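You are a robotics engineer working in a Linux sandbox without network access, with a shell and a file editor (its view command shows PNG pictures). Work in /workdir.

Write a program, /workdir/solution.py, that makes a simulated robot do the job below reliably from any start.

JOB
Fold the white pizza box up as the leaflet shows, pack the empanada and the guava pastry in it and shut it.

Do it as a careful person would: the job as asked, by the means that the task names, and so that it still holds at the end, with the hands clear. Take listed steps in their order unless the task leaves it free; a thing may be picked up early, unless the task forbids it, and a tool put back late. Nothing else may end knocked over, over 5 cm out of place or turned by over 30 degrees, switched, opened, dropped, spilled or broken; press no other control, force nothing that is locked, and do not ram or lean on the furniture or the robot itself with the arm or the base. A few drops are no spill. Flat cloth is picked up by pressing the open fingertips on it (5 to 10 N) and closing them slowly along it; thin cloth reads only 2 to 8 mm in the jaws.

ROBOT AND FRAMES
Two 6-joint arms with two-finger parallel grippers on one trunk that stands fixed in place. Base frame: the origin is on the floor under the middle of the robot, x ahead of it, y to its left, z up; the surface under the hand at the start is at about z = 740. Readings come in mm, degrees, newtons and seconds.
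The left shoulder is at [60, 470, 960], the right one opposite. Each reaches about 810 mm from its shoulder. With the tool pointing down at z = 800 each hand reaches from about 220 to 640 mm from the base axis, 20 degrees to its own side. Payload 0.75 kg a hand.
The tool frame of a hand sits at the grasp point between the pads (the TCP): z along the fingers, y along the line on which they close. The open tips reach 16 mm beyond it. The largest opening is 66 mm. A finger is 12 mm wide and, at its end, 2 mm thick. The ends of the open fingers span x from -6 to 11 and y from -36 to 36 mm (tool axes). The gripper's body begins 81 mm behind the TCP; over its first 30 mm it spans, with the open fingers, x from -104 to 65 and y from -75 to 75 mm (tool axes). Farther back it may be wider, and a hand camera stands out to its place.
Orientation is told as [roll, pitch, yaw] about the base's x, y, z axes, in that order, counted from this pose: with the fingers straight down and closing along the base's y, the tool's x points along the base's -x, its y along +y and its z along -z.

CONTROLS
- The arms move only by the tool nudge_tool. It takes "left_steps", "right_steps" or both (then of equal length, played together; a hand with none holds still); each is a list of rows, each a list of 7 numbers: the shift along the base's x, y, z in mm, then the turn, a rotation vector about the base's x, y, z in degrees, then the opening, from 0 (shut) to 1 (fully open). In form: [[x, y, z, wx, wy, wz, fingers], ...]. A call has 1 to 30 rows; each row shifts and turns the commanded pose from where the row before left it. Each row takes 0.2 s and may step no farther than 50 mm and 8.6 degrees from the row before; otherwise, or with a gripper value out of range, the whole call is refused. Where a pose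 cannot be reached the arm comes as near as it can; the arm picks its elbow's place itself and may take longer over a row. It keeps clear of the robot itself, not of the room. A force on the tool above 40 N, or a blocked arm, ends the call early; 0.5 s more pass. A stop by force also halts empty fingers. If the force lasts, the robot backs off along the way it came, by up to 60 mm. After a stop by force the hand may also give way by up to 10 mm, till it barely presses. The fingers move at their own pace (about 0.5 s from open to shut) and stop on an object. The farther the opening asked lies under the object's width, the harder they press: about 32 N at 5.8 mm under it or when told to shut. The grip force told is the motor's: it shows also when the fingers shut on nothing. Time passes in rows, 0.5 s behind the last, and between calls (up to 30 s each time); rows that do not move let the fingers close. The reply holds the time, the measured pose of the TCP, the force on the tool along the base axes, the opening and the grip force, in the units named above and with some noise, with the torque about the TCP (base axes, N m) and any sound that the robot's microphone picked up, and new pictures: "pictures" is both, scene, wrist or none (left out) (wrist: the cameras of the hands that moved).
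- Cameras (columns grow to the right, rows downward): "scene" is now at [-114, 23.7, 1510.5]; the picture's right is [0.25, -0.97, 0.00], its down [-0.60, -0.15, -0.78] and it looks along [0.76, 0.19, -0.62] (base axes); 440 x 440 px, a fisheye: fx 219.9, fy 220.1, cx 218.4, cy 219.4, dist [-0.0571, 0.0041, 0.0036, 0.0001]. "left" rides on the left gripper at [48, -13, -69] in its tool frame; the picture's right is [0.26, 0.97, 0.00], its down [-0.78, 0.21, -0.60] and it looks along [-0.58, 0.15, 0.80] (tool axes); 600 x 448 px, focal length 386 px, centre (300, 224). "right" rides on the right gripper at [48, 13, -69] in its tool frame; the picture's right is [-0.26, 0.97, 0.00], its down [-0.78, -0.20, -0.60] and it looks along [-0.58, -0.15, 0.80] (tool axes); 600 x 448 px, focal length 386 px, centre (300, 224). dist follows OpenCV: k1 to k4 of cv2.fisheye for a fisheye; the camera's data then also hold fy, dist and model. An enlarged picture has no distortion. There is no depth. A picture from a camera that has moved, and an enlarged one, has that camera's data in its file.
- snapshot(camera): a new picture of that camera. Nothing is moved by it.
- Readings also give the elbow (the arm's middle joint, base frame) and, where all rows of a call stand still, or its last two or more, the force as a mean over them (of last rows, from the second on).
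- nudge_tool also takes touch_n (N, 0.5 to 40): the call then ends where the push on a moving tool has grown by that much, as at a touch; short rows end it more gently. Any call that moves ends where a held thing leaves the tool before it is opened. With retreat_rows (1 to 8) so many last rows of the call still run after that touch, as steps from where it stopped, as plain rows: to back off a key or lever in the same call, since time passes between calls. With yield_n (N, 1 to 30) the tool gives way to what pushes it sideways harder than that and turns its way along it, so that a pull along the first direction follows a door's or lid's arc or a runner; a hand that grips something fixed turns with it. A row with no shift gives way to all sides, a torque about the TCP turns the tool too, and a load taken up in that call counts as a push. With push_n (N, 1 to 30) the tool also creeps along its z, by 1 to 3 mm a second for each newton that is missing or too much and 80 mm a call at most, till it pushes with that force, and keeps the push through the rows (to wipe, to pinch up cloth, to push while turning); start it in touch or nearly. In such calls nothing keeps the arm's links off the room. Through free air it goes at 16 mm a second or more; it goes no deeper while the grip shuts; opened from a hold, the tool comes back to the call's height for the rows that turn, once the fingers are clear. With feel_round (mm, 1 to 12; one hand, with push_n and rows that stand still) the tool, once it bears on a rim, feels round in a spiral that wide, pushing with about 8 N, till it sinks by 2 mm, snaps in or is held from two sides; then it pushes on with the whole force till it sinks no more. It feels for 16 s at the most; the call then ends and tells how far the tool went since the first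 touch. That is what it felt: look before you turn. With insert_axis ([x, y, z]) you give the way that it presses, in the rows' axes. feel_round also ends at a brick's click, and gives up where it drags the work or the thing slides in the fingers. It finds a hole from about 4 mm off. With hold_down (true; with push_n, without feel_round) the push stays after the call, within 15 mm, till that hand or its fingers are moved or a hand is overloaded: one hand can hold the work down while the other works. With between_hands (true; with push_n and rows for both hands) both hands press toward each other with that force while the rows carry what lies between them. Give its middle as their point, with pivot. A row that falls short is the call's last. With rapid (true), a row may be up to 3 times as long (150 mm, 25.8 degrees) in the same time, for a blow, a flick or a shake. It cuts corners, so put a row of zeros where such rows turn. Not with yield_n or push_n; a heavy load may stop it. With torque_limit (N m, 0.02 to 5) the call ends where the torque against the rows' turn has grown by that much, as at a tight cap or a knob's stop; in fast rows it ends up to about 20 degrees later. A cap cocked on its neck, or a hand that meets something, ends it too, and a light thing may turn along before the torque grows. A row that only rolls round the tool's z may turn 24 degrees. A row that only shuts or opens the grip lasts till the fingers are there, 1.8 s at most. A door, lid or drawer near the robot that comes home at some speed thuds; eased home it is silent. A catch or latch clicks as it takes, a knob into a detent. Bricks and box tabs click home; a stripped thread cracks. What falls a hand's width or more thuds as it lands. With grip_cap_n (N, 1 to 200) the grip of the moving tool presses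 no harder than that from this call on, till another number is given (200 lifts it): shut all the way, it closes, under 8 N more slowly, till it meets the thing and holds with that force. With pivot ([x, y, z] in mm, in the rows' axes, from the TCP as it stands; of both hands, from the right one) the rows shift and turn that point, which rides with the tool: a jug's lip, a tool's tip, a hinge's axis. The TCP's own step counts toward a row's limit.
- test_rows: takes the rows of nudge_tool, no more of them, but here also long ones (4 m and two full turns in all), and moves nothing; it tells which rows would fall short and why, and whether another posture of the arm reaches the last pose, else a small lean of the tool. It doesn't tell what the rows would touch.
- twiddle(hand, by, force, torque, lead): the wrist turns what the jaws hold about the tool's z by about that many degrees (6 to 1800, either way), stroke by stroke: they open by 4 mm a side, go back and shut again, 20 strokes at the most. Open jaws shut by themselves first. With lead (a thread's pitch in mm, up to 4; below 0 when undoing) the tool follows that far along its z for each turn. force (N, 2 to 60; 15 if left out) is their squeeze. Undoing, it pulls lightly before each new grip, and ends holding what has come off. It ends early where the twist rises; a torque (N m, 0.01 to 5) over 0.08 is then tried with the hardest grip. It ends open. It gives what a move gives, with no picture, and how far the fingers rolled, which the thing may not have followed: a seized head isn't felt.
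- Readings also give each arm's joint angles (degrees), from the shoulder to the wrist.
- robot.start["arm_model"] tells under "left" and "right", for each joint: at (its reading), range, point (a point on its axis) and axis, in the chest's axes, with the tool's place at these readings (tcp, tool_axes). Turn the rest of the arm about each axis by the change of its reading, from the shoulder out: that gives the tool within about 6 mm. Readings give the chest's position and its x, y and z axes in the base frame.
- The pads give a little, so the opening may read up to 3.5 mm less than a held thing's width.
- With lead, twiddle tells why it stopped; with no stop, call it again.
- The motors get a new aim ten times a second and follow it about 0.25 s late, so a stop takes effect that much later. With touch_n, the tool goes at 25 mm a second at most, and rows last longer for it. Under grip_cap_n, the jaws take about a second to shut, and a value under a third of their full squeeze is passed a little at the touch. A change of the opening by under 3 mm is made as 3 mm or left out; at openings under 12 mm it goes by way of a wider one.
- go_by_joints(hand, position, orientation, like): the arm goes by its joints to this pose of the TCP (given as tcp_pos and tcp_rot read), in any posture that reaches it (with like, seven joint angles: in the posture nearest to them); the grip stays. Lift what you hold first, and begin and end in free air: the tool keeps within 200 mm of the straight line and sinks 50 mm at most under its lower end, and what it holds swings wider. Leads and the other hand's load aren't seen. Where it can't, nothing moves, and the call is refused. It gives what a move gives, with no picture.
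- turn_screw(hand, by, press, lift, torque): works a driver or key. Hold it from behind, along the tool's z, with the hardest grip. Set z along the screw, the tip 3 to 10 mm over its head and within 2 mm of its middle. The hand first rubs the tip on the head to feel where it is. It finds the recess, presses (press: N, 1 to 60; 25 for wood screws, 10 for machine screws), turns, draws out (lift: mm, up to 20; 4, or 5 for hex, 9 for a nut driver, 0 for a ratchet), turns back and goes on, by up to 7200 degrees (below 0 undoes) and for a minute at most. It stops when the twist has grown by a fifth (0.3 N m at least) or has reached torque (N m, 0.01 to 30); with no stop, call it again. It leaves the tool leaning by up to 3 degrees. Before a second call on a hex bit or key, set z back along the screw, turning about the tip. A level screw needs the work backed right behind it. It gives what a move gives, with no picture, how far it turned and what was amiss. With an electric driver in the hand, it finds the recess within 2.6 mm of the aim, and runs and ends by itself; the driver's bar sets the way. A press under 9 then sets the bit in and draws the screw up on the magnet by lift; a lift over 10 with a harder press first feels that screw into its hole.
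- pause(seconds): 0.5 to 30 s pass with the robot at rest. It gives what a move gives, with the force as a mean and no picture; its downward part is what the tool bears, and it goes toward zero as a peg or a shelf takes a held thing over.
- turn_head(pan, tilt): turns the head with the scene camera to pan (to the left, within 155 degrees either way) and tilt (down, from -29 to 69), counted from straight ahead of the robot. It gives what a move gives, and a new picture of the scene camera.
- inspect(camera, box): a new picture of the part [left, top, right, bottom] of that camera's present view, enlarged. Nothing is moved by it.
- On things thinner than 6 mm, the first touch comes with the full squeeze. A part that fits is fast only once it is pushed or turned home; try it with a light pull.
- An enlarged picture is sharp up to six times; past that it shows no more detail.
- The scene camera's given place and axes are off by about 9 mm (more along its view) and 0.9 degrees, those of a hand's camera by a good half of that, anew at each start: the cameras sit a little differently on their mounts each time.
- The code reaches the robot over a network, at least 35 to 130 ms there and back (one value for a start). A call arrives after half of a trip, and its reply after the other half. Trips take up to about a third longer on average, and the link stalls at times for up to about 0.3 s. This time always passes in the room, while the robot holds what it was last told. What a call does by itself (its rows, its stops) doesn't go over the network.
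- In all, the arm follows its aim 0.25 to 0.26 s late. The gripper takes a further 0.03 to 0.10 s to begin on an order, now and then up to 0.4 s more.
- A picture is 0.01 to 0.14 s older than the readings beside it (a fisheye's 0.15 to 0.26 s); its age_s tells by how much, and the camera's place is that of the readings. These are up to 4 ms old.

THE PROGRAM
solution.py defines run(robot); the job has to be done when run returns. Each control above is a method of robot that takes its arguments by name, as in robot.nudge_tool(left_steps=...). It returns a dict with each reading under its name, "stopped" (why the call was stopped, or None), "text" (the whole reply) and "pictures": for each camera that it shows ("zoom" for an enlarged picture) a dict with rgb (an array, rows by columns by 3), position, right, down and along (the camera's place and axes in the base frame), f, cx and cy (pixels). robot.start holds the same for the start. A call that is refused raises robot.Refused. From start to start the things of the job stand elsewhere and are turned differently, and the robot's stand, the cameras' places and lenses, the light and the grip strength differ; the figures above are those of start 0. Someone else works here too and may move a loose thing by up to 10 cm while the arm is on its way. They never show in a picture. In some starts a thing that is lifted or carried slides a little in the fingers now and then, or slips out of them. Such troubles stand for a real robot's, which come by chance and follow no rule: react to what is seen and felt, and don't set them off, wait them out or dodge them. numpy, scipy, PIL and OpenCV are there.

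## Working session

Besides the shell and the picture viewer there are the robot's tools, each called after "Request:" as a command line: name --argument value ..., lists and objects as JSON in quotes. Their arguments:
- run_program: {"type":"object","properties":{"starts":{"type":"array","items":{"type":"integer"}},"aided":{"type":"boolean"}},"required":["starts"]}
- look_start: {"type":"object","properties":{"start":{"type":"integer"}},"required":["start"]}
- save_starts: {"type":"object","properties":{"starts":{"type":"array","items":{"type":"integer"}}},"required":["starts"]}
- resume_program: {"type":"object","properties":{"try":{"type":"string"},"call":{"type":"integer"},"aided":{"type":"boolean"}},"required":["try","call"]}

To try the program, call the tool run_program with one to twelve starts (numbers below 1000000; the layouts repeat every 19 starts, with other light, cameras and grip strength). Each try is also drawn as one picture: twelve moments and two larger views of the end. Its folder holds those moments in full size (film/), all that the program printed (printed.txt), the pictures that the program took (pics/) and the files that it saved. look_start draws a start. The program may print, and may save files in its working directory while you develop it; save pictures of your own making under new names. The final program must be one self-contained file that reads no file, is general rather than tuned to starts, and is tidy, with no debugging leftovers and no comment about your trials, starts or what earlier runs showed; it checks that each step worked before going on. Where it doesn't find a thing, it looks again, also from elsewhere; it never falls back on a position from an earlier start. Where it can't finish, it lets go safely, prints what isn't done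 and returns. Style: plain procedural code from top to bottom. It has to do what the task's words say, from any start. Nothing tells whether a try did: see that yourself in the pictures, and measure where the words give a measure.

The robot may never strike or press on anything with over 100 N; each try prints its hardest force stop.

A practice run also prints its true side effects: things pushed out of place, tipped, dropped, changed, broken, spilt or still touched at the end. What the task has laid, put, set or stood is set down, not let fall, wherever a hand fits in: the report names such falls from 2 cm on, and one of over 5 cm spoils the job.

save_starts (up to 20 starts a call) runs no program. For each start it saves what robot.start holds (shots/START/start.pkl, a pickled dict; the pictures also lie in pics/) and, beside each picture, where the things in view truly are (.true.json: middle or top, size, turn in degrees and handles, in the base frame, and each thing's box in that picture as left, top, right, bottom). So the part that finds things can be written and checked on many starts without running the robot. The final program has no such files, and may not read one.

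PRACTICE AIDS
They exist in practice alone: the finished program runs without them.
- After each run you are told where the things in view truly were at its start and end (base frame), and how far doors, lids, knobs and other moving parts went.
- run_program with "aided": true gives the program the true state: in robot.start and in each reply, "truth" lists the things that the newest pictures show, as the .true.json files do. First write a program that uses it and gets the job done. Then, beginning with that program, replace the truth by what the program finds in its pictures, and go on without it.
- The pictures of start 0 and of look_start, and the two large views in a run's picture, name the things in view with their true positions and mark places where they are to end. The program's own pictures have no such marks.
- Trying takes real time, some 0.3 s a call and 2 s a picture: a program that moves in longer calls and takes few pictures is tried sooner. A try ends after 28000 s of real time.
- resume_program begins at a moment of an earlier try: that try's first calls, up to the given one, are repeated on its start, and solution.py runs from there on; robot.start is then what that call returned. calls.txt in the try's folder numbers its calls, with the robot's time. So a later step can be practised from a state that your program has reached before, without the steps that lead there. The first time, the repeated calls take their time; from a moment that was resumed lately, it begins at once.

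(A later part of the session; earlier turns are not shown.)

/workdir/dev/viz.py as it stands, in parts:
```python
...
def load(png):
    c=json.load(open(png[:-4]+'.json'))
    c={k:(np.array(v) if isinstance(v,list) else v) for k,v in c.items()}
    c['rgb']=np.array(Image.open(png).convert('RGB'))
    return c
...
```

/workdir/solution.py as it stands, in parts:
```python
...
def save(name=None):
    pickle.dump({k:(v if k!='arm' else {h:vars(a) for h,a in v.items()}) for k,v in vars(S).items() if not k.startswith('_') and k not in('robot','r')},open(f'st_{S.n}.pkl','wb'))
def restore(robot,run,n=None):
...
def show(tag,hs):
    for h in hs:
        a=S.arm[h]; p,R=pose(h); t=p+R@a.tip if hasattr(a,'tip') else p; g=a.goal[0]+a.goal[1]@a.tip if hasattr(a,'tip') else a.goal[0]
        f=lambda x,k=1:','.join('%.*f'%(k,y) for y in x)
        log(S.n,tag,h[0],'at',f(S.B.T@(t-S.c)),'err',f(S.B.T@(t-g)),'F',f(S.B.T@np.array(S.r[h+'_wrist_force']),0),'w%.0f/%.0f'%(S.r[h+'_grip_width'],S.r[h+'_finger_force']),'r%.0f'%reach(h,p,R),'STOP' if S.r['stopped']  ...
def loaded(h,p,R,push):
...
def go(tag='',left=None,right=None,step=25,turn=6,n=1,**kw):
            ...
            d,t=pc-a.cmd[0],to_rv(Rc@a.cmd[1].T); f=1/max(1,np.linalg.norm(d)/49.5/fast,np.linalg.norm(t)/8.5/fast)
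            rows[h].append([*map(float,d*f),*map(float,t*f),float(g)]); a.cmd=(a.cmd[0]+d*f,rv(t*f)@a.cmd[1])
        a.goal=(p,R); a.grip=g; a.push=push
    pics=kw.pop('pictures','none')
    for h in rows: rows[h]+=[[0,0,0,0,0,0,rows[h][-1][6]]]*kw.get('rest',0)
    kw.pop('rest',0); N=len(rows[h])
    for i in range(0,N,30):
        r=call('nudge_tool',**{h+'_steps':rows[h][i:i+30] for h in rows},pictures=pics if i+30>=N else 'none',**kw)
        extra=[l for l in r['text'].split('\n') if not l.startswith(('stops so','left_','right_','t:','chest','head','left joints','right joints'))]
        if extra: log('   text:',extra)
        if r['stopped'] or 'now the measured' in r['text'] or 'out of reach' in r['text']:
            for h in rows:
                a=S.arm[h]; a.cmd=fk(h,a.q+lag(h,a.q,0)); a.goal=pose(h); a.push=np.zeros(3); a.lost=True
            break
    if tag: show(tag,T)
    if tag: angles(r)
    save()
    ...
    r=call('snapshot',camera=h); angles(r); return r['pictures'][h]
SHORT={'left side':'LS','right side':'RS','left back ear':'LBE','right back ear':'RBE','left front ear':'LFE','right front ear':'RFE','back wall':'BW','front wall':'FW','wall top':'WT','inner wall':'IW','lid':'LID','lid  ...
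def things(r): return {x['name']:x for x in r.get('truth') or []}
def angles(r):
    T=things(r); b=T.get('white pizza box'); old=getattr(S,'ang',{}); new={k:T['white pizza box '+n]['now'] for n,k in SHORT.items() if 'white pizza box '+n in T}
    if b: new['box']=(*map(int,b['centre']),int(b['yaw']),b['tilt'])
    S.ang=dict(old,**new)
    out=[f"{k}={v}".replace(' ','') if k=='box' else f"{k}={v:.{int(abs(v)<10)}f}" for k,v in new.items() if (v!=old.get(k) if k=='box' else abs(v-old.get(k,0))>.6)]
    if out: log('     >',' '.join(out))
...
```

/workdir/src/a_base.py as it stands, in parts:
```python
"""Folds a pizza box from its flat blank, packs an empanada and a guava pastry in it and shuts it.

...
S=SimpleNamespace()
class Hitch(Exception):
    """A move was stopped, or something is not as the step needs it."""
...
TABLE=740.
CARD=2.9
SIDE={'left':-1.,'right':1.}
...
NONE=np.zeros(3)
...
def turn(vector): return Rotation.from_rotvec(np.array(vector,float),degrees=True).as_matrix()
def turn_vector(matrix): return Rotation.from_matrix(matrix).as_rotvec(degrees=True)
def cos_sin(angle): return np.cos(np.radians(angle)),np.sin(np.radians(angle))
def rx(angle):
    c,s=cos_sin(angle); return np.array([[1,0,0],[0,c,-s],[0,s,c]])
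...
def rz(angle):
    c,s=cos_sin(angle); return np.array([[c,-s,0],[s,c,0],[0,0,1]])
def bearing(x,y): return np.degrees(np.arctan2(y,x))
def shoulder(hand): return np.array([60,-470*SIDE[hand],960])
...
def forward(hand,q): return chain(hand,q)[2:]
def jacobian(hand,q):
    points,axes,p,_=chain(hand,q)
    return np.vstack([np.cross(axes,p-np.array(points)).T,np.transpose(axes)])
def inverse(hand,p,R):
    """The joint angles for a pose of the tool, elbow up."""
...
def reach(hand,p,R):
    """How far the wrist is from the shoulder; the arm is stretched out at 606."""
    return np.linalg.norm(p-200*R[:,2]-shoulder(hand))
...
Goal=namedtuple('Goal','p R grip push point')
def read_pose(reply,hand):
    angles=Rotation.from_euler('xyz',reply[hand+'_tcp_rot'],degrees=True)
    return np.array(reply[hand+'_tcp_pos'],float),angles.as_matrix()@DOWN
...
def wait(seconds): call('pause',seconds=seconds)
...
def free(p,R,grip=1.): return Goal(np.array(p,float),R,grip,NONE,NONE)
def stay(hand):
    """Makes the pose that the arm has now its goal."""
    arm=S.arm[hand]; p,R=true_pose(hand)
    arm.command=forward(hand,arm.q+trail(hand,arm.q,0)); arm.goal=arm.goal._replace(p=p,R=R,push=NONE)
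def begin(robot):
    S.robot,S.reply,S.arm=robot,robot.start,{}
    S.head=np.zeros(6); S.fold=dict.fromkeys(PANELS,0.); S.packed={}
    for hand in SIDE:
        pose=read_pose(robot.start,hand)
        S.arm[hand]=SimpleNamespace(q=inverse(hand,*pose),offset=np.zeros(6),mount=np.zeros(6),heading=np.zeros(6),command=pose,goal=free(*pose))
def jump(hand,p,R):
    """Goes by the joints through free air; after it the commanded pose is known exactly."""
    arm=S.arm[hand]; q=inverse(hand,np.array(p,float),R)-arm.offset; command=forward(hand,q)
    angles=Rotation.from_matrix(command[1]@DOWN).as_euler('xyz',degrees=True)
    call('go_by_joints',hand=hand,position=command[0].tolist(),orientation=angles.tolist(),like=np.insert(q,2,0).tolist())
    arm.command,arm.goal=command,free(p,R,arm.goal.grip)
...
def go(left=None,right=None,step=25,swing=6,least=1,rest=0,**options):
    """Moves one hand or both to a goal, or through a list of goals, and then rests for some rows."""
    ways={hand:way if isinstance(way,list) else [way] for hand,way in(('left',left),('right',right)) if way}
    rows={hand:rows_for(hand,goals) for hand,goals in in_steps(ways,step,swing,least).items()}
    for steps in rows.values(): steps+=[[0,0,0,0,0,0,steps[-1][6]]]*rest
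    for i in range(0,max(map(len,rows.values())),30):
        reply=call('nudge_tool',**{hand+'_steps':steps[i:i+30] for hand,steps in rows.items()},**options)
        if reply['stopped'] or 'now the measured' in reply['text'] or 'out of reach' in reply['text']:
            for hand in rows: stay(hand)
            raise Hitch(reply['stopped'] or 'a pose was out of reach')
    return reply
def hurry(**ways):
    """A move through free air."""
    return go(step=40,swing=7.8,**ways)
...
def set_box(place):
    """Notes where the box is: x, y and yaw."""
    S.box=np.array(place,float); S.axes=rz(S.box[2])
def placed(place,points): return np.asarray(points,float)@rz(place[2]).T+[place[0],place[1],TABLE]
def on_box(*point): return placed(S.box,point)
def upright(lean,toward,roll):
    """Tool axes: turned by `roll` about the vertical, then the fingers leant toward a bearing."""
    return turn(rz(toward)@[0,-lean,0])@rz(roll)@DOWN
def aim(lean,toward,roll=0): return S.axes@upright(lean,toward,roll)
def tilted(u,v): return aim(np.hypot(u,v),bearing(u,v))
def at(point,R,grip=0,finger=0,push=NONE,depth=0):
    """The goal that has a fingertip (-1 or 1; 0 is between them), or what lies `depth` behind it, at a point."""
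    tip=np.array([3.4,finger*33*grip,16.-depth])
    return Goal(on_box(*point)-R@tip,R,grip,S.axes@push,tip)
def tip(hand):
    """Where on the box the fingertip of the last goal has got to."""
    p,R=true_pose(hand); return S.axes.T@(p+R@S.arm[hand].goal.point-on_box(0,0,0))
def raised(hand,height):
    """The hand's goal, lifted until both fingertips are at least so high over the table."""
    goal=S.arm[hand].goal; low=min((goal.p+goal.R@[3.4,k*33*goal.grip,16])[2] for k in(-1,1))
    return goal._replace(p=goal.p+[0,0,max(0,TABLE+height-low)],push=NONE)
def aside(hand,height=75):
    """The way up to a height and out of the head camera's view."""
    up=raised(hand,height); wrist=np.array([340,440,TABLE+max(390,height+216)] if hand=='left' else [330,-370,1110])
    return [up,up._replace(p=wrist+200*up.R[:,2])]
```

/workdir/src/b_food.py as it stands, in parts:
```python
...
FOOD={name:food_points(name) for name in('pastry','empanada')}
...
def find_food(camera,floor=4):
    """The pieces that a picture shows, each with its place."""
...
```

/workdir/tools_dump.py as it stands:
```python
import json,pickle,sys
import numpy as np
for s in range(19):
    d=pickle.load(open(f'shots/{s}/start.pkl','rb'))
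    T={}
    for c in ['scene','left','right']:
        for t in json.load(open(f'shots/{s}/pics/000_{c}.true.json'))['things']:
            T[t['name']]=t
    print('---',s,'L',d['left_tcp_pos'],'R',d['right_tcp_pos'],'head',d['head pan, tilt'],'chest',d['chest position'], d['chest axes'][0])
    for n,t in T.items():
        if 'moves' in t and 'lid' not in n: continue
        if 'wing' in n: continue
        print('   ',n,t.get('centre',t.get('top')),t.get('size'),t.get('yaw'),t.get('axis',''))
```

```bash
cd /workdir/src && cat > b_model.py <<'E'
'## The blank and how it folds'
def mirrored(half): return half+[(-u,v) for u,v in half[::-1]]
OUTLINE=mirrored([(61,334.5),(72.5,296),(77.5,295.5),(77.5,288),(116.5,273),(116.5,183),(110,170),(101,156.5),(91,146),(85,141.5),(77.5,140),(77.5,134),(81,134),(81,84),(84.5,84),(84.5,138),(117,138),(127.3,118),(127.3,83.5),(129,83.5),(129,-83),(127.3,-83),(127,-123),(116.5,-142),(84.5,-142),(84.5,-83),(82,-83),(82,-134.5),(78.5,-134.5),(75.5,-186),(61.5,-186),(60,-189),(29,-189),(27.5,-186)])
SLOTS=[[(26.5,-77),(26.5,-81.5),(63,-81.5),(63,-77)],[(-63,-77),(-63,-81.5),(-26.5,-81.5),(-26.5,-77)]]
'# For each panel: what it hangs on, a point of that crease, the way from the crease to its edge, and its corners.'
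PANELS={'floor':(None,None,None,mirrored([(81.5,86.3),(81.5,-86.3)])),
 'front':('floor',(0,-86.3),(0,-1),mirrored([(82,-86.3),(82,-134.5)])),
 'ridge':('front',(0,-134.5),(0,-1),mirrored([(78.5,-134.5),(78.5,-141)])),
 'inner':('ridge',(0,-141),(0,-1),mirrored([(78.5,-141),(75.5,-186)])),
 'back':('floor',(0,86.3),(0,1),mirrored([(81,86.3),(81,134)])),
 'lid':('back',(0,134),(0,1),mirrored([(77.5,134),(77.5,296)])),
 'flap':('lid',(0,296),(0,1),mirrored([(72.5,296),(61,334.5)]))}
NEAR,FAR=-1,1
for side in(NEAR,FAR):
    for part,parent,crease,out,corners in(('wall','floor',(81.5,0),(1,0),[(81.5,83.5),(129,83.5),(129,-83.5),(81.5,-83.5)]),
      ('back ear',('wall',side),(0,83.5),(0,1),[(84.5,83.5),(84.5,138),(117,138),(127.3,118),(127.3,83.5)]),
      ('front ear',('wall',side),(0,-83.5),(0,-1),[(84.5,-83.5),(84.5,-142),(116.5,-142),(127,-123),(127.3,-83.5)]),
      ('wing','lid',(77.5,0),(1,0),[(77.5,140),(85,141.5),(91,146),(101,156.5),(110,170),(116.5,183),(116.5,273),(77.5,288)])):
        PANELS[part,side]=(parent,*(np.multiply(points,[side,1]) for points in(crease,out,corners)))
def panel_pose(name,folds):
    """The turn and the shift that take a panel from the flat blank to where the folds put it."""
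    parent,crease,out,_=PANELS[name]
    if parent is None: return np.eye(3),NONE
    A,shift=panel_pose(parent,folds); pivot=np.array([*crease,CARD/2]); R=turn(np.array([out[1],-out[0],0])*folds[name])
    return A@R,A@(pivot-R@pivot)+shift
E
cat > c_cam.py <<'E'
'## Cameras'
def project(camera,points):
    """The pixels at which a camera sees points."""
    ray=np.asarray(points,float)-camera['position']; x,y,z=(ray@camera[axis] for axis in('right','down','along'))
    if camera.get('model')=='fisheye':
        radius=np.hypot(x,y)+1e-9; angle=np.arctan2(radius,z)
        scale=angle*np.polyval([*camera['dist'][::-1],1],angle**2)/radius
        return np.stack([camera['cx']+camera['f']*scale*x,camera['cy']+camera['fy']*scale*y],-1)
    z=np.maximum(z,1.)
    return np.stack([camera['cx']+camera['f']*x/z,camera['cy']+camera['f']*y/z],-1)
def shifted(camera,shift,R):
    """The camera after a shift and a turn about its own place."""
    return dict(camera,position=camera['position']+shift,**{axis:R@camera[axis] for axis in('right','down','along')})
def corrected(camera,error): return shifted(camera,error[:3],turn(error[3:]))
def carried(camera,old,new):
    """The camera after the frame that it rides on went from one pose to another."""
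    R=new[1]@old[1].T
    return shifted(camera,new[0]+R@(camera['position']-old[0])-camera['position'],R)
def prepared(camera):
    """Adds the picture's blue part, in which white card stands out, and a mask of the black robot."""
    blue=cv2.GaussianBlur(camera['rgb'][...,2].astype(np.float32),(0,0),.8); value=camera['rgb'].max(2)
    dark=cv2.morphologyEx((value<.36*np.percentile(value,92)).astype(np.uint8),cv2.MORPH_OPEN,np.ones((11,11)))
    return dict(camera,white=blue*200/np.percentile(blue,92),dark=cv2.dilate(dark,np.ones((7,7))))
def turn_head(pan,tilt): S.scene=dict(call('turn_head',pan=pan,tilt=tilt)['pictures']['scene'],rgb=None)
def head_picture(points):
    """An enlarged picture of the head camera that takes in these points."""
    pixels=project(corrected(S.scene,S.head),points); middle=(pixels.min(0)+pixels.max(0))/2
    half=np.maximum(np.ptp(pixels,axis=0)/2,36)
    frame=np.clip(np.r_[middle-half,middle+half],0,439).astype(int).tolist()
    return prepared(call('inspect',camera='scene',box=frame)['pictures']['zoom'])
def hand_picture(hand,reply):
    """A hand camera's picture, with the camera given in the tool's frame, and the joint angles."""
    pose=read_pose(reply,hand)
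    return prepared(dict(carried(reply['pictures'][hand],pose,(NONE,np.eye(3))),hand=hand,q=inverse(hand,*pose)))
def true_camera(picture,offset=None,mount=None):
    """Where the camera truly was; without an offset and a mount, by the calibration."""
    if 'hand' not in picture: return corrected(picture,S.head if mount is None else mount)
    hand=picture['hand']
    if mount is None: offset,mount=S.arm[hand].offset,S.arm[hand].mount
    return carried(corrected(picture,mount),(NONE,np.eye(3)),forward(hand,picture['q']+offset))
def around(place,u,v):
    """The corners of a patch of the table round a place, from u[0] to u[1] and from v[0] to v[1]."""
    return placed(place,[(a,b,0) for a in u for b in v])
'## Finding the flat blank'
def rim(corners):
    """Points along the edges of a polygon, with the normals that point to the card."""
    points,normals=[],[]
    for a,b in zip(np.array(corners),np.roll(corners,-1,0)):
        length=np.linalg.norm(b-a)
        for s in np.arange(2.5,length-2,4) if length>8 else []:
            points.append([*(a+(b-a)*s/length),CARD]); normals.append([(b-a)[1]/length,(a-b)[0]/length,0])
    return np.array(points),np.array(normals)
RIM,RIM_NORMALS=map(np.vstack,zip(*map(rim,[OUTLINE]+SLOTS)))
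SLITS=(abs(abs(RIM[:,0])-83)<3)&(abs(RIM[:,1])<139)|(abs(RIM[:,0])<65)&(abs(RIM[:,1]+79)<5)
def match_blank(camera,centre,span,yaws):
    """The place within `span` of the centre at which the blank's outline lies best on a picture."""
    cell=3.; count=int((span+350)/cell); margin=int(350/cell)
    xs,ys=(c+np.arange(-count,count+1)*cell for c in centre[:2])
    grid=np.stack(np.broadcast_arrays(xs[:,None],ys,TABLE+CARD),-1); pixels=project(camera,grid).astype(np.float32)
    white,dark=(cv2.remap(camera[k],pixels,None,cv2.INTER_LINEAR) for k in('white','dark'))
    seen=(pixels>2).all(-1)&(pixels<np.array(camera['white'].shape[::-1])-3).all(-1)&((grid-camera['position'])@camera['along']>20)
    seen=cv2.erode((seen&(dark==0)).astype(np.uint8),np.ones((5,5)))
    slope=np.stack(np.gradient(cv2.GaussianBlur(white,(0,0),1.)),-1)*seen[...,None]; size=np.linalg.norm(slope,axis=-1,keepdims=True)
    slope=cv2.GaussianBlur((slope*size/(size**2+25)).astype(np.float32),(0,0),1.5)
    matches=[]
    for yaw in yaws:
        pattern=np.zeros((2*margin+1,2*margin+1,2),np.float32); cells=np.round((RIM[~SLITS]@rz(yaw).T)[:,:2]/cell).astype(int)+margin
        np.add.at(pattern,tuple(cells.T),(RIM_NORMALS[~SLITS]@rz(yaw).T)[:,:2])
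        score=cv2.matchTemplate(slope,pattern,cv2.TM_CCORR); i,j=np.unravel_index(score.argmax(),score.shape)
        matches.append((score[i,j],xs[i+margin],ys[j+margin],yaw))
    return np.array(max(matches)[1:])
def find_edges(camera,points,normals,tangents,width,least=10):
    """For points on edges that are brighter toward their normals: the nearest such edges in the picture."""
    pixels=project(camera,points); along=project(camera,points+tangents)-pixels
    across=np.c_[along[:,1],-along[:,0]]/(np.linalg.norm(along,axis=1)[:,None]+1e-9)
    across*=np.where(((project(camera,points+normals)-pixels)*across).sum(1)<0,-1,1)[:,None]
    steps=np.arange(-width-1,width+1.1,.5); lines=(pixels[:,None]+across[:,None]*steps[:,None]).transpose(2,0,1)[::-1]
    value=map_coordinates(camera['white'],lines,order=1,cval=np.nan)
    hidden=np.isnan(value)|(map_coordinates(camera['dark'],lines,order=0,cval=1)>0)
    rise=np.where(hidden[:,4:]|hidden[:,:-4],0,value[:,4:]-value[:,:-4]); steps=steps[2:-2]
    best=np.clip((rise*np.exp(-.5*(steps/width)**2)).argmax(1),1,len(steps)-2)
    before,peak,after=(rise[np.arange(len(rise)),best+k] for k in(-1,0,1))
    shift=steps[best]+np.clip(.25*(before-after)/np.minimum(before-2*peak+after,-1e-6),-.5,.5)
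    seen=~hidden[:,len(steps)//2+2]&((points-camera['position'])@camera['along']>30)
    return pixels+across*shift[:,None],across,seen&(peak>least),seen
def misfit(camera,points,pixels,across): return ((project(camera,points)-pixels)*across).sum(1)
def trace_blank(camera,wide):
    """Lays the outline on a picture; gives the edge points that agree with it, and their share of those in view."""
    points=placed(S.box,RIM); normals=RIM_NORMALS@S.axes.T; error=np.zeros(6)
    if wide:
        found=match_blank(camera,S.box,75,S.box[2]+np.arange(-12,12.1,2))
        camera=carried(camera,(placed(found,NONE),rz(found[2])),(on_box(0,0,0),S.axes))
    for width in(24,16,10,6,4,3):
        pixels,across,ok,seen=find_edges(corrected(camera,error),points,normals,np.cross(normals,[0,0,1]),width); ok&=~SLITS|(width<7)
        error=least_squares(lambda e:np.r_[misfit(corrected(camera,e),points[ok],pixels[ok],across[ok]),e[:3]/20,e[3:]/4],error,loss='cauchy',f_scale=max(.7,width/6),max_nfev=15).x
    ok&=abs(misfit(corrected(camera,error),points,pixels,across))<1.5
    return (RIM[ok],pixels[ok],across[ok]),ok.sum()/max(seen.sum(),150)
def find_blank():
    """Looks over the table for the flat blank, from several head positions if need be."""
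    for pan,tilt in(HEAD,(-10,48),(35,48)):
        turn_head(pan,tilt)
        picture=head_picture(around((380,70,0),(-260,330),(-370,480)))
        set_box(match_blank(true_camera(picture),(380,90),260,np.arange(-75,76,3)))
        picture['edges'],share=trace_blank(true_camera(picture),False)
        if share>.6: return picture
    raise Hitch('the blank is not to be seen')
'## Calibration: the arms and the cameras are set right by looking at the flat blank'
HEAD=(10,55)
def finger_edges():
    """Points on the outlines of the open fingertips, in the tool's frame, with their normals and tangents."""
    rows=[]
    for s in(-1,1):
        a,b=np.array([-1.53,33*s,16]),np.array([8.29,33*s,16])
        for start,along,normal in((a,b-a,[0,0,1]),(a,np.array([-10.5,2.8*s,-30]),[-1,0,0]),(b+[0,2*s,0],np.array([4.5,9.4*s,-22]),[.3,s,.5])):
            rows+=[(start+f*along,normal,along/np.linalg.norm(along)) for f in np.linspace(.15,.9,12)]
    return np.array(rows,float).transpose(1,0,2)
FINGERS=finger_edges()
def fit_mount(pictures):
    """How a hand's camera sits on its mount, from the open fingers, which stand still in all its pictures."""
    grey=cv2.GaussianBlur(np.mean([p['rgb'].mean(2) for p in pictures],0).astype(np.float32),(0,0),.8)
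    camera=dict(pictures[0],white=np.sqrt(grey/np.percentile(grey,90))*200,dark=0*grey); points=FINGERS[0]; fits=[]
    for depth in(0,-8,8):
        mount=np.array([0,0,depth,0,0,0.])
        for width in(60,45,30,18,10,5,3):
            pixels,across,ok,_=find_edges(corrected(camera,mount),*FINGERS,width,8)
            mount=least_squares(lambda m:np.r_[misfit(corrected(camera,m),points[ok],pixels[ok],across[ok]),m[:3]/8,m[3:]/.6*(1+width/4)],mount,loss='soft_l1',f_scale=max(.5,width/10)).x
        fits.append(((ok&(abs(misfit(corrected(camera,mount),points,pixels,across))<1)).mean(),mount))
        if fits[-1][0]>.9: break
    return max(fits,key=lambda fit:fit[0])
def adjust(pictures,mounts):
    """Finds the joint offsets, the camera errors and the blank's place that explain all traced outlines at once."""
    tips=FINGERS[0][[0,11,36,47]]; usual=np.array([40,22,95,5,62,-20.])
    def unpack(x): return x[:3],x[3:9],dict(zip(SIDE,x[9:].reshape(2,2,6)))
    def tips_seen(camera,mount): return (tips-camera['position']-mount[:3])@turn(mount[3:])
    def residuals(x):
        box,head,arms=unpack(x); out=[head[:3]/7,head[3:]/.7]
        for picture in pictures:
            camera=true_camera(picture,*arms[picture['hand']]) if 'hand' in picture else true_camera(picture,mount=head)
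            points,pixels,across=picture['edges']; out.append(.3*misfit(camera,placed(box,points),pixels,across))
        for hand,(offset,mount) in arms.items():
            camera,by_fingers=mounts[hand]
            out+=[offset/[2,1.5,2,4,3,4],mount[3:]/.35,jacobian(hand,usual)[:3]@np.radians(offset)/4,(tips_seen(camera,mount)-tips_seen(camera,by_fingers)).ravel()/.25]
        return np.concatenate(out)
    fit=least_squares(residuals,np.concatenate([S.box,S.head]+[np.r_[arm.offset,arm.mount] for arm in S.arm.values()]),max_nfev=12)
    box,S.head,arms=unpack(fit.x); set_box(box)
    for hand,arm in S.arm.items():
        read=inverse(hand,*arm.goal[:2])-arm.offset
        arm.offset,arm.mount=arms[hand]; arm.goal=free(*forward(hand,read+arm.offset))
    return np.sqrt(np.mean(fit.fun**2))/.3
def view_pose(hand,point,R,distance):
    """The goal from which a hand's camera looks at a point, drawn in to where the arm reaches."""
    s=SIDE[hand]; p=point-R@(np.array([-.58,-.15*s,.8])*distance+[48,13*s,-69])
    while reach(hand,p,R)>555: p=p+5*rz(bearing(*(shoulder(hand)-p)[:2]))[:,0]
    return free(p,R)
def calibrate():
    """Shows the blank to each hand's camera from three sides and fits the robot's errors to that."""
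    hurry(**{hand:aside(hand) for hand in SIDE})
    traced=[find_blank()]; taken={hand:[] for hand in SIDE}; mounts={}
    for lean,toward,roll,distance,v in((5,90,75,330,70),(12,150,35,270,60),(15,20,110,280,90)):
        reply=hurry(pictures='wrist',rest=1,**{hand:view_pose(hand,on_box(0,50-s*v,0),upright(lean,toward*s,roll*s),distance) for hand,s in SIDE.items()})
        for hand,arm in S.arm.items():
            picture=hand_picture(hand,reply); taken[hand].append(picture)
            agreed,arm.mount=fit_mount(taken[hand]); mounts[hand]=picture,arm.mount
            for wide in(False,True) if any(p.get('hand')==hand for p in traced) else (True,False):
                picture['edges'],share=trace_blank(true_camera(picture),wide)
                if share>.7:
                    traced.append(picture); break
            note(hand,agreed,share,len(picture['edges'][0]))
        error=adjust(traced,mounts)
    note('rms',error,S.box,S.head,*[(a.offset,a.mount) for a in S.arm.values()])
    before=S.box
    hurry(**{hand:aside(hand) for hand in SIDE}); find_blank()
    moved=np.linalg.norm(S.box-before); note('moved',moved)
    if moved<6: set_box(before)
    return moved<6 and error<1.3 and all(sum(p.get('hand')==hand for p in traced)>=2 for hand in SIDE)
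E
cat > e_job.py <<'E'
'## Holding and sliding the box'
def press(hand,u,v,force,R,over=70):
    """The way down to pressing on the card with the shut fingertips."""
    return [raised(hand,over)]+[at((u,v,z),R) for z in(over,22,7)]+[at((u,v,CARD),R,push=(0,0,-force))]*2
def pin(hand,u,v,force,R):
    """Holds the box down with a hand, unless it does so there already, and looks where that has left the box."""
    goal=S.arm[hand].goal
    if not goal.push.any() or np.linalg.norm(tip(hand)[:2]-[u,v])>9 or np.linalg.norm(turn_vector(R@goal.R.T))>9:
        hurry(**{hand:press(hand,u,v,force,R)}); look()
def braced(hand,force):
    """The holding hand's goal, leaning against a sideways force."""
    goal=S.arm[hand].goal; return goal._replace(push=goal.push*[0,0,1]+S.axes@force)
def step_back(*hands,height=75):
    """Takes hands up and out of the view."""
    hurry(**{hand:aside(hand,height) for hand in hands})
def foothold(hand,way,R):
    """The point of the blank by which a hand can best drag it along a way."""
    def cost(point):
        tips=[placed(place,[*point,0]) for place in way]
        spans=np.array([reach(hand,p-16*R[:,2],R) for p in tips]); x=np.array(tips)[:,0]
        trouble=np.maximum(0,[spans-570,265-spans,275-x,x-450]).max()
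        return 10*trouble+np.hypot(point[0],point[1]-(190 if hand=='left' else -55))
    return min(((u,v) for u in range(-60,61,15) for v in(range(100,260,15) if hand=='left' else range(-115,-40,15))),key=cost)
def slide(x):
    """Drags the blank under two fingertips until it lies square before the robot, this far from it."""
    target=np.array([x,*S.spot]); axes={'left':upright(0,0,0),'right':upright(42,90+target[2],target[2])}
    for attempt in range(4):
        miss=target-S.box
        if np.hypot(*miss[:2])<8 and abs(miss[2])<3: return
        way=np.linspace(S.box,target,2+int(abs(miss[2])/12)); feet={hand:foothold(hand,way,axes[hand]) for hand in SIDE}
        hurry(**{hand:press(hand,*feet[hand],9,axes[hand]) for hand in SIDE})
        drag={hand:[] for hand in SIDE}
        for place in way[1:]:
            set_box(place)
            for hand in SIDE: drag[hand].append(at((*feet[hand],CARD),axes[hand],push=(0,0,-9)))
        go(step=15,**drag)
        step_back('left','right'); look()
    raise Hitch('the blank does not slide to its place')
def choose_spot():
    """Picks the y and the yaw at which the blank is folded, clear of the baking sheet under the food."""
    food=survey_food()
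    S.spot=(170,0)
    if len(food)==2:
        a,b=(place[:2] for place in food.values()); sheet=around([*(a+b)/2,bearing(*(a-b))],(-110,110),(-75,75))[[0,1,3,2],:2].astype(np.float32)
        def cost(spot):
            points=np.vstack([placed([x,*spot],RIM[abs(RIM[:,0])<85]) for x in(335,410)])
            overlap=max(cv2.pointPolygonTest(sheet,point[:2].tolist(),True) for point in points)
            return 5*max(0,overlap+6)+spot[0]-2*spot[1]
        S.spot=min(((y,yaw) for y in range(170,201,10) for yaw in(0,-5,-10)),key=cost)
def get_ready():
    """Finds the blank, draws it to where both hands reach it, and calibrates on it."""
    for hand,s in SIDE.items(): jump(hand,[300,-430*s,1000],upright(0,0,30*s))
    find_blank(); choose_spot(); slide(335)
    return calibrate()
'## Side walls and ears'
def blade(heading,roll,along):
    """For the edge that faces a heading: a function that places the outer finger of the open hand, and that heading."""
    outward=rz(heading)[:,0]
    def place(r,z,out=0,up=0,lean=12,grip=1):
        R=aim(lean,heading+180,roll)
        return at(rz(heading)@[r,along,z],R,grip,np.sign(R[:,1]@S.axes@outward),outward*out+[0,0,up])
    return place,outward
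def curve(place,crease):
    """A function that places the finger on an arc round a crease, pushing toward it and along the arc."""
    def arc(angle,r,inward=0,onward=0,**how):
        c,s=cos_sin(angle); return place(crease+r*c,.5+r*s,-inward*c-onward*s,onward*c,**how)
    return arc
def scoop(hand,holder,place,outward,edge,length,force,lean,top=29,kink=0):
    """Bends a flat panel up by pushing on its cut edge, and then gets the fingertip under it."""
    force+=2*S.attempt; give=.4*force
    hurry(**{hand:[raised(hand,75),place(edge+9,75,lean=6),place(edge+9,20,lean=6)]})
    go(step=10,**{hand:[place(edge+9,4,lean=6),place(edge+9,.5,0,-3,lean=6)]})
    go(least=3,**{hand:place(edge,.5,-8,-2,lean=6),holder:braced(holder,outward*give)})
    edge=tip(hand)@outward; arc=curve(place,edge-length)
    go(step=length/19,**{hand:[arc(a,length-give*min(1,a/12)**.7-kink*(a/top)**2,force,lean=2) for a in np.array([.1,.28,.48,.76,1])*top]})
    go(step=10,**{hand:[place(edge+7,tip(hand)[2]*.8,lean=6),place(edge+9,7,lean=lean),place(edge+8,.5,0,-3,lean=lean)]})
    go(least=3,**{hand:place(edge-2,.5,-5,-2,lean=lean)})
    return curve(place,tip(hand)@outward-length+1)
def fold_wall(side):
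    """Raises a side wall and presses it far over for a while, so that it springs back to about upright."""
    name='wall',side
    slide(335 if side==FAR else 410)
    pin('right',5,-48,22,tilted(0,42))
    place,outward=blade(90-90*side,-90,8*side)
    if S.fold[name]<20:
        arc=scoop('left','right',place,outward,129,47.5,14,20)
        go(left=[arc(a,r,7,2,lean=20) for a,r in((10,46),(20,44.5),(32,43),(45,42))],step=4.5)
    else:
        arc=curve(place,81.5); angle=np.clip(S.fold[name]-30,2,50)
        hurry(left=[place(135,75,lean=20),arc(angle,58,lean=20),arc(angle,42,lean=20)])
    over=[arc(a,36,0,push,lean=20,grip=.5) for a,push in((100,3),(120,4),(135,6),(145,7))]
    go(left=[arc(60,38,2,lean=20),arc(80,36,lean=20)]+over,right=braced('right',NONE),step=9,rest=2)
    wait(8)
    go(left=[arc(130,36,lean=20,grip=.5),arc(100,38,lean=20,grip=.5),arc(60,42,grip=.5),place(112,70,grip=.5)])
    step_back('left'); look({name:84})
    return S.fold[name]>76
def ear_arc(side,end,R,grip=0):
    """A function that places the fingers beside an ear (`end`: -1 front, 1 back) that is folded in by an angle."""
    def arc(angle,z=45,r=35):
        c,s=cos_sin(angle); return at((side*(83.5-r*s),end*(83.5+r*c),z),R,grip,depth=25)
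    return arc
def fold_front_ear(side):
    """The left fingers back the wall while the right ones sweep its front ear in."""
    name='front ear',side
    if side==FAR:
        step_back('right'); look(); slide(340)
    pin('left',58*side,40,12,tilted(3,-16))
    arc=ear_arc(side,-1,tilted(15 if side==FAR else -5,22))
    hurry(right=[raised('right',70),arc(-55,95,46),arc(-55,45,46)])
    go(right=[arc(a) for a in(-25,0,20,50,75,93)],step=14,rest=4)
    go(right=[arc(65),arc(30),arc(25,95)])
    step_back('right'); look({name:57})
    return S.fold[name]>40
def fold_back_ear(side):
    """The left hand takes a back ear from above and turns it in."""
    name='back ear',side
    step_back('left'); pin('right',0,-30,18,tilted(0,35))
    def grip(angle,opening,z=47): return ear_arc(side,1,aim(0,0,side*(angle-90)),opening)(angle,z,30)
    start=S.fold[name]
    hurry(left=[grip(start,.7,100),grip(start,.7)])
    go(left=grip(start,0),rest=2)
    go(left=[grip(a,0) for a in np.linspace(start,108,6)[1:]],swing=8,rest=4)
    go(left=[grip(85,0),grip(62,0)],swing=8)
    go(left=grip(62,.6),rest=1)
    step_back('left'); look({name:58})
    return S.fold[name]>40
'## The front wall, which rolls over the ears'
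def ray(angle):
    c,s=cos_sin(angle); return np.array([-c,s])
def on_front(wall,along,out=1.5):
    """(v, z) of a point on the outside of the front wall when that is raised by an angle."""
    return [-86.3,CARD/2]+along*ray(wall)+out*ray(wall-90)
def on_inner(wall,curl,along,out=1.5):
    """The same for the inner wall, which is curled over by a further angle."""
    return on_front(wall,48.2,0)+6.5*ray(wall+curl/2)+along*ray(wall+curl)+out*ray(wall+curl-90)
def prong(point,lean,push=(0,0),gap=66,finger=-1):
    """The right hand's goal with its outer (-1) or inner (1) fingertip at a point (v, z)."""
    return at((0,*point),aim(lean,90),gap/66,finger,(0,*push))
def raise_front():
    """Scoops the front panels up, curls the inner wall over and raises the front wall."""
    step_back('right'); pin('left',0,42,16,tilted(3,-22))
    scoop('right','left',*blade(-90,0,0),186,99.7,12,30,34,5)
    def behind(wall,curl): return prong(on_inner(wall,curl,45)-[0,14] if wall+curl<90 else on_inner(wall,curl,31),3,(5,-1))
    go(right=[prong((-194,3),3)]+[behind(*x) for x in((2,20),(9,32),(13,48),(14,62),(14,78))],left=braced('left',NONE),step=7)
    go(right=[behind(13,100),behind(12,122)],step=7,rest=8)
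    go(right=[behind(12,90),prong((-178,36),15),prong((-160,4),45),prong((-131,2),45,(3,0))],step=15,swing=8)
    go(right=[prong(on_front(wall,43,2.5),45,-4*ray(wall-90)) for wall in(15,30,45,60,75,85)],step=10,rest=3)
    go(right=[prong(on_front(60,43),45),prong((-150,45),35),prong((-150,100),35)],step=20)
    step_back('right'); look({'front':41,'ridge':44,'inner':5})
    return S.fold['front']>25 and S.fold['ridge']+S.fold['inner']>30
def draw_near():
    """The holding left hand draws the box toward the right arm, now that the front panels are off the table."""
    for attempt in range(3):
        pin('left',0,42,16,tilted(3,-22))
        if np.hypot(*(S.box[:2]-WORK))<9: return
        u,v,_=tip('left'); set_box([*WORK,S.box[2]])
        go(left=at((u,v,CARD),tilted(3,-22),push=(0,0,-16)),step=10,rest=1); look()
    raise Hitch('the box does not slide')
WORK=(335,90)
def roll_front():
    """Rolls the inner wall down over the ears and clamps it to the front wall until its tabs click into the floor."""
    draw_near()
    def poke(wall,curl,force): return prong(on_inner(wall,curl,34,2),30,-force*ray(wall+curl-90),finger=1)
    def clasp(wall,curl,clear=0,push=(8,-7)):
        point=on_inner(wall,curl,34); across=point-on_front(wall,18,1.5+clear)
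        return prong(point,max(2,bearing(*across)),push,np.hypot(*across),1)
    def clamp(v,z,lean,opening): return at((0,v,z),aim(lean,90),opening)
    hurry(right=[prong((-135,130),30,finger=1),prong((-135,95),30,finger=1)])
    go(right=[prong((-135,70),30,finger=1),poke(45,60,0),poke(58,75,2),poke(62,92,4)],step=8)
    go(right=poke(66,115,7),step=6)
    go(right=[clasp(66+8*f,115+12*f,14*(1-f),(0,-7)) for f in np.linspace(.25,1,4)])
    go(right=[clasp(74+9*f,127+20*f) for f in np.linspace(.2,1,5)])
    go(right=[clasp(83+6*f,147+20*f) for f in np.linspace(.25,1,4)])
    go(right=[clamp(-80,16,0,.42),clamp(-80,12,-6,.42)],least=2,rest=2)
    go(right=clamp(-83,12,-6,0),rest=4)
    for squeeze,lean in((14,-4),(11,-4),(9,-4),(9,-1),(7,-7)):
        if 'click' in go(right=clamp(-85,12,lean,0),least=2,rest=6,grip_cap_n=squeeze)['text']: break
    go(right=clamp(-83,16,0,.5),rest=2,grip_cap_n=200)
    step_back('right'); look({'front':90,'ridge':80,'inner':100,('wall',NEAR):90,('wall',FAR):90,('front ear',NEAR):90,('front ear',FAR):90})
    return S.fold['front']>80
'## Back wall, lid, wings and flap'
def hold_floor():
    """The right hand holds the box's floor down while the left one works on the lid."""
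    if S.arm['left'].goal.push.any(): step_back('left')
    pin('right',0,-14,16,aim(24,90,-90))
def crease_back_ear(side):
    """Presses a back ear well over, so that it stays square to its wall and the back wall can close on it."""
    name='back ear',side
    hold_floor()
    arc=ear_arc(side,1,tilted(19 if side==FAR else -5,-22)); start=min(25,S.fold[name]-32)
    hurry(left=[raised('left',70),arc(start,95,42),arc(start,45,42)])
    go(left=[arc(a) for a in(50,75,95,110,122)],step=14,rest=2)
    wait(7)
    go(left=[arc(95),arc(65),arc(45),arc(45,95)])
    step_back('left'); look({name:92})
    return S.fold[name]>84
def lid_frame(wall,bend):
    """A point on the lid's crease and the lid's axes, when the back wall and the lid are folded by these angles."""
    return np.array([0,86.3,CARD/2])+rx(wall)@[0,47.7,0],rx(wall+bend)
def gripping(frame,crease,out,angle,inset,slant,opening,back,flip):
    """A grip on a panel that is folded by an angle round a crease of the lid; `out` points to its edge when flat."""
    origin,A=frame; out=np.array(out,float); line=np.cross(out,[0,0,1]); panel=A@turn(line*angle); c,s=cos_sin(slant)
    z=-(out*c+abs(line)*s); y=np.array([0,0,-flip])
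    return at(origin+A@crease+panel@(out*inset-z*back),S.axes@panel@np.c_[np.cross(y,z),y,z],opening)
def flap_grip(wall,bend,angle=0,opening=0,back=0): return gripping(lid_frame(wall,bend),[0,162,0],[0,1,0],angle,14,0,opening,back,1)
def holding_card(hand): return S.reply[hand+'_grip_width']>.9
def raise_back():
    """Loosens the lid from the table, takes it by its flap and raises the back wall with it."""
    hold_floor()
    place,outward=blade(90,0,0)
    if S.fold['back']+S.fold['lid']<8:
        hurry(left=[raised('left',70),place(343,70,lean=6),place(343,20,lean=6)])
        go(left=[place(343,4,lean=6),place(343,.5,0,-1,lean=6)],step=10)
        S.arm['left'].heading*=0
        go(left=place(332.5,tip('left')[2]+.2,-5-S.attempt,0,lean=6),least=3)
        arc=curve(place,tip('left')@outward-200.5)
        go(left=[arc(a,r,force+S.attempt,lean=lean) for a,r,force,lean in((1,200,5,6),(4,200,5,6),(10,199.5,5,8),(18,199,5,12),(27,198,4,16),(36,197,3,20),(44,197,2,26))],step=14,rest=5)
        go(left=[arc(30,200,lean=28),arc(16,204,lean=35),place(350,25,lean=45)],step=20)
        look({'lid':12})
        if S.fold['lid']<6: raise Hitch('the lid stays flat')
        go(left=[place(345,4,lean=50),place(312,4,lean=52),place(308,30,lean=56),flap_grip(4,30,0,1)],step=14,swing=8)
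        wall,bend=4,34
    else:
        wall,bend=S.fold['back'],S.fold['lid']
        hurry(left=[flap_grip(wall,bend,0,1,70),flap_grip(wall,bend,0,1)])
    go(left=flap_grip(wall,bend),rest=2)
    go(left=[flap_grip(*x) for x in((10,45),(20,60),(50,48),(75,34),(90,27)) if x[0]>wall],swing=8)
    wait(5)
    go(left=[flap_grip(72,26),flap_grip(54,25)])
    go(left=flap_grip(54,25,0,1),rest=2)
    go(left=flap_grip(54,25,0,1,60))
    step_back('left',height=290); look({'back':40,'lid':24})
    return S.fold['back']>25
def fold_wing(side):
    """Takes a wing of the lid by its end and twists it far over, so that it springs back to square."""
    name='wing',side
    hold_floor()
    frame=lid_frame(S.fold['back'],S.fold['lid']); start=S.fold[name]
    def grip(angle,opening,back=0): return gripping(frame,[77.5*side,128,0],[side,0,0],angle,24,62 if side==FAR else 64,opening,back,side)
    opening=1 if start<45 else .5
    hurry(left=[raised('left',290),grip(start,opening,90)])
    go(left=grip(start,opening))
    go(left=grip(start,0),rest=2)
    go(left=[grip(a,0) for a in np.linspace(start,160+2*S.attempt,8)[1:]],swing=8,rest=2)
    wait(7)
    go(left=[grip(a,0) for a in(138,116,94)],swing=8)
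    go(left=grip(94,.25),rest=1)
    go(left=grip(94,.25,90))
    step_back('left',height=290); look({name:88})
    return S.fold[name]>83
def fold_flap():
    """Takes the flap and bends it over while the lid is laid back, which leaves the box open for packing."""
    hold_floor()
    wall,bend,start=S.fold['back'],S.fold['lid'],S.fold['flap']
    def grip(share,angle,opening,back=0): return flap_grip(wall*share,8+(bend-8)*share,angle,opening,back)
    hurry(left=[raised('left',290),grip(1,start,1,60)])
    go(left=grip(1,start,1))
    go(left=grip(1,start,0),rest=2)
    go(left=[grip(share,max(start,125*(1-share)),0) for share in(.8,.6,.4,.2,0)],swing=8,rest=2)
    wait(5)
    wall,bend=40,24
    go(left=[grip(share,angle,0) for share,angle in((.15,100),(.3,80),(.42,72))],swing=8)
    go(left=grip(.42,72,.3),rest=1)
    go(left=grip(.42,72,.3,70))
    step_back('left',height=200); step_back('right'); look({'back':10,'lid':21,'flap':69})
    return S.fold['flap']>50
'## Packing'
def survey_food(wanted=tuple(FOOD)):
    """Looks with the head camera for the food: on the right of the table, and then all over it."""
    food={}
    for x,y in(((250,660),(-430,-20)),((220,560),(-120,300)),((200,720),(-520,520))):
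        for name,(place,_) in find_food(true_camera(head_picture(around(NONE,x,y)))).items(): food.setdefault(name,place)
        if all(name in food for name in wanted): break
    return food
def in_box(name,place):
    """The points of a piece that lies at a place, on the box's axes."""
    return (placed(place,FOOD[name])-on_box(0,0,0))@S.axes
def is_packed(name,place): return (abs(in_box(name,place)[:,:2]-[0,2])<69).all()
def food_grip(name,place):
    """The tool's axes for taking a piece across its width, and the way that its length points, to the left."""
    heading=(place[2]+30)%180-30; straight=np.sign(np.cos(np.radians(place[2]-heading)))
    usual=6*straight if name=='empanada' else 0
    def axes(cant): return rz(heading)@rx(-cant)@upright(17,0,0)
    cant=min(usual+np.array([0,4,-4,8,-8,12,-12]),key=lambda c:abs(c-usual)+max(0,reach('right',placed(place,[0,0,25]),axes(c))-585))
    return axes(cant),heading
def pack(name):
    """Takes a piece gently by its sides, carries it low to the box and sets it down on its side of the floor."""
    step_back('right'); look()
    food=survey_food((name,))
    if name not in food: raise Hitch(f'the {name} is not to be seen')
    place=food[name]
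    if is_packed(name,place):
        S.packed[name]=place; return True
    for attempt in range(3):
        R,heading=food_grip(name,place)
        above=free(placed(place,[0,0,15])-R@[-25,0,125],R)
        reply=hurry(right=above,rest=1,pictures='wrist')
        seen=find_food(true_camera(hand_picture('right',reply)))
        if name not in seen: raise Hitch(f'the {name} is not where it was')
        moved=np.linalg.norm(seen[name][0][:2]-place[:2]); place=seen[name][0]; note(name,food[name],seen[name])
        if moved<20: break
    R,heading=food_grip(name,place); low=33*abs(R[2,1])+(3.5 if name=='empanada' else 8)
    def over(place,R,z,opening): return Goal(placed(place,[0,0,z+low])-R@[3.4,0,16],R,opening,NONE,np.array([3.4,0,16]))
    go(right=over(place,R,45,1))
    go(right=over(place,R,4,1),step=10)
    go(right=over(place,R,4,0),rest=7,grip_cap_n=4)
    if not 40<S.reply['right_grip_width']<62: raise Hitch(f'the {name} is not in the jaws')
    spin=S.box[2]+90-heading; turned=rz(spin)@R
    if name=='empanada': u=33*np.sign(np.cos(np.radians(place[2]-heading)))
    else:
        other=in_box('empanada',S.packed['empanada'])[:,0]; side=-np.sign(other.mean())
        u=side*np.clip((side*other).max()+38,24,34)
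    def at_box(v,z,opening=0): return over(on_box(u,v,0).tolist()[:2]+[0],turned,z,opening)
    go(right=[over(place,R,12,0),over(place,R,38,0)],step=10)
    go(right=[at_box(-170,38),at_box(-160,62),at_box(2,62)],step=20,pictures='wrist')
    go(right=[at_box(2,12),at_box(2,CARD+.5)],step=8,rest=1)
    opening=min(1,(S.reply['right_grip_width']+9)/66)
    go(right=at_box(2,CARD+.5,opening),rest=2,grip_cap_n=200)
    go(right=at_box(2,60,opening),step=12)
    step_back('right'); look()
    seen=find_food(true_camera(head_picture(around(S.box,(-100,130),(-110,110)))),CARD); note(seen)
    S.packed[name]=seen[name][0] if name in seen else [*on_box(u,2,0)[:2],place[2]+spin]
    return True
'## Shutting'
def shut_lid():
    """The left hand pushes the back wall up and the lid down; the right one holds the box, then tucks the flap in."""
    def horn(v,z,force=0,brace=0,gap=16): return at((0,v,z),aim(42,90),gap/66,1,(0,brace,-force))
    def outside(wall,bend,along,clear=0):
        origin,A=lid_frame(wall,bend); return origin+A@[0,along,-2.5-clear],A[:,2]
    def shove(wall,bend,along,lean,gap=0,clear=0,force=0):
        point,normal=outside(wall,bend,along,clear); return at(point,aim(lean,-90),gap/66,-1,normal*force)
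    def clasp(bend,force=4,behind=4,wall=90):
        low=[0,86.3,CARD/2]+rx(wall)@[0,30,-2]
        along=min(np.arange(30,70,.25),key=lambda r:abs(np.linalg.norm(outside(wall,bend,r)[0]-low)-66))
        point,normal=outside(wall,bend,along); across=point-low
        return at(point,aim(bearing(-across[1],across[2]),-90),1,-1,normal*force-[0,behind,0])
    def tuck(bend,flap,along=20,clear=0):
        origin,A=lid_frame(90,bend); return at(origin+A@([0,162,0]+rx(flap)@[0,along,-2.5-clear]),aim(45,90))
    wall,bend=S.fold['back'],S.fold['lid']
    behind=[at((0,330,190),aim(55,-90)),shove(wall,bend,200,60,0,45),shove(wall,bend,140,60,0,35)]
    hurry(right=[raised('right',80),horn(-105,80),horn(-97,58)],left=[raised('left',190)]+behind)
    go(right=[horn(-75,58),horn(-75,46,10)],step=8,rest=2); look()
    pushes=[(wall+12,bend+3,128,60,0,1),(45,26,110,60,10,1.5),(62,30,85,62,35,2),(75,33,62,64,60,3)]
    go(left=[shove(w,max(b,bend),along,lean,gap,0,force) for w,b,along,lean,gap,force in pushes if w>wall+8],right=horn(-75,46,10,2),step=20)
    go(left=[clasp(max(34,bend),wall=82)]+[clasp(b) for b in(38,50,58) if b>bend],right=horn(-75,46,10,6),step=8)
    go(left=clasp(59,0,0),right=horn(-75,46,5),least=2)
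    go(right=horn(-75,48,gap=30),least=3)
    go(right=[horn(-77,60,gap=30),horn(-110,72,gap=30),at((0,-150,90),aim(45,90))],step=14)
    look({'back':88,'lid':50})
    bend=S.fold['lid']+S.fold['back']-90; flap=S.fold['flap']
    go(right=tuck(bend,flap,clear=22),step=20)
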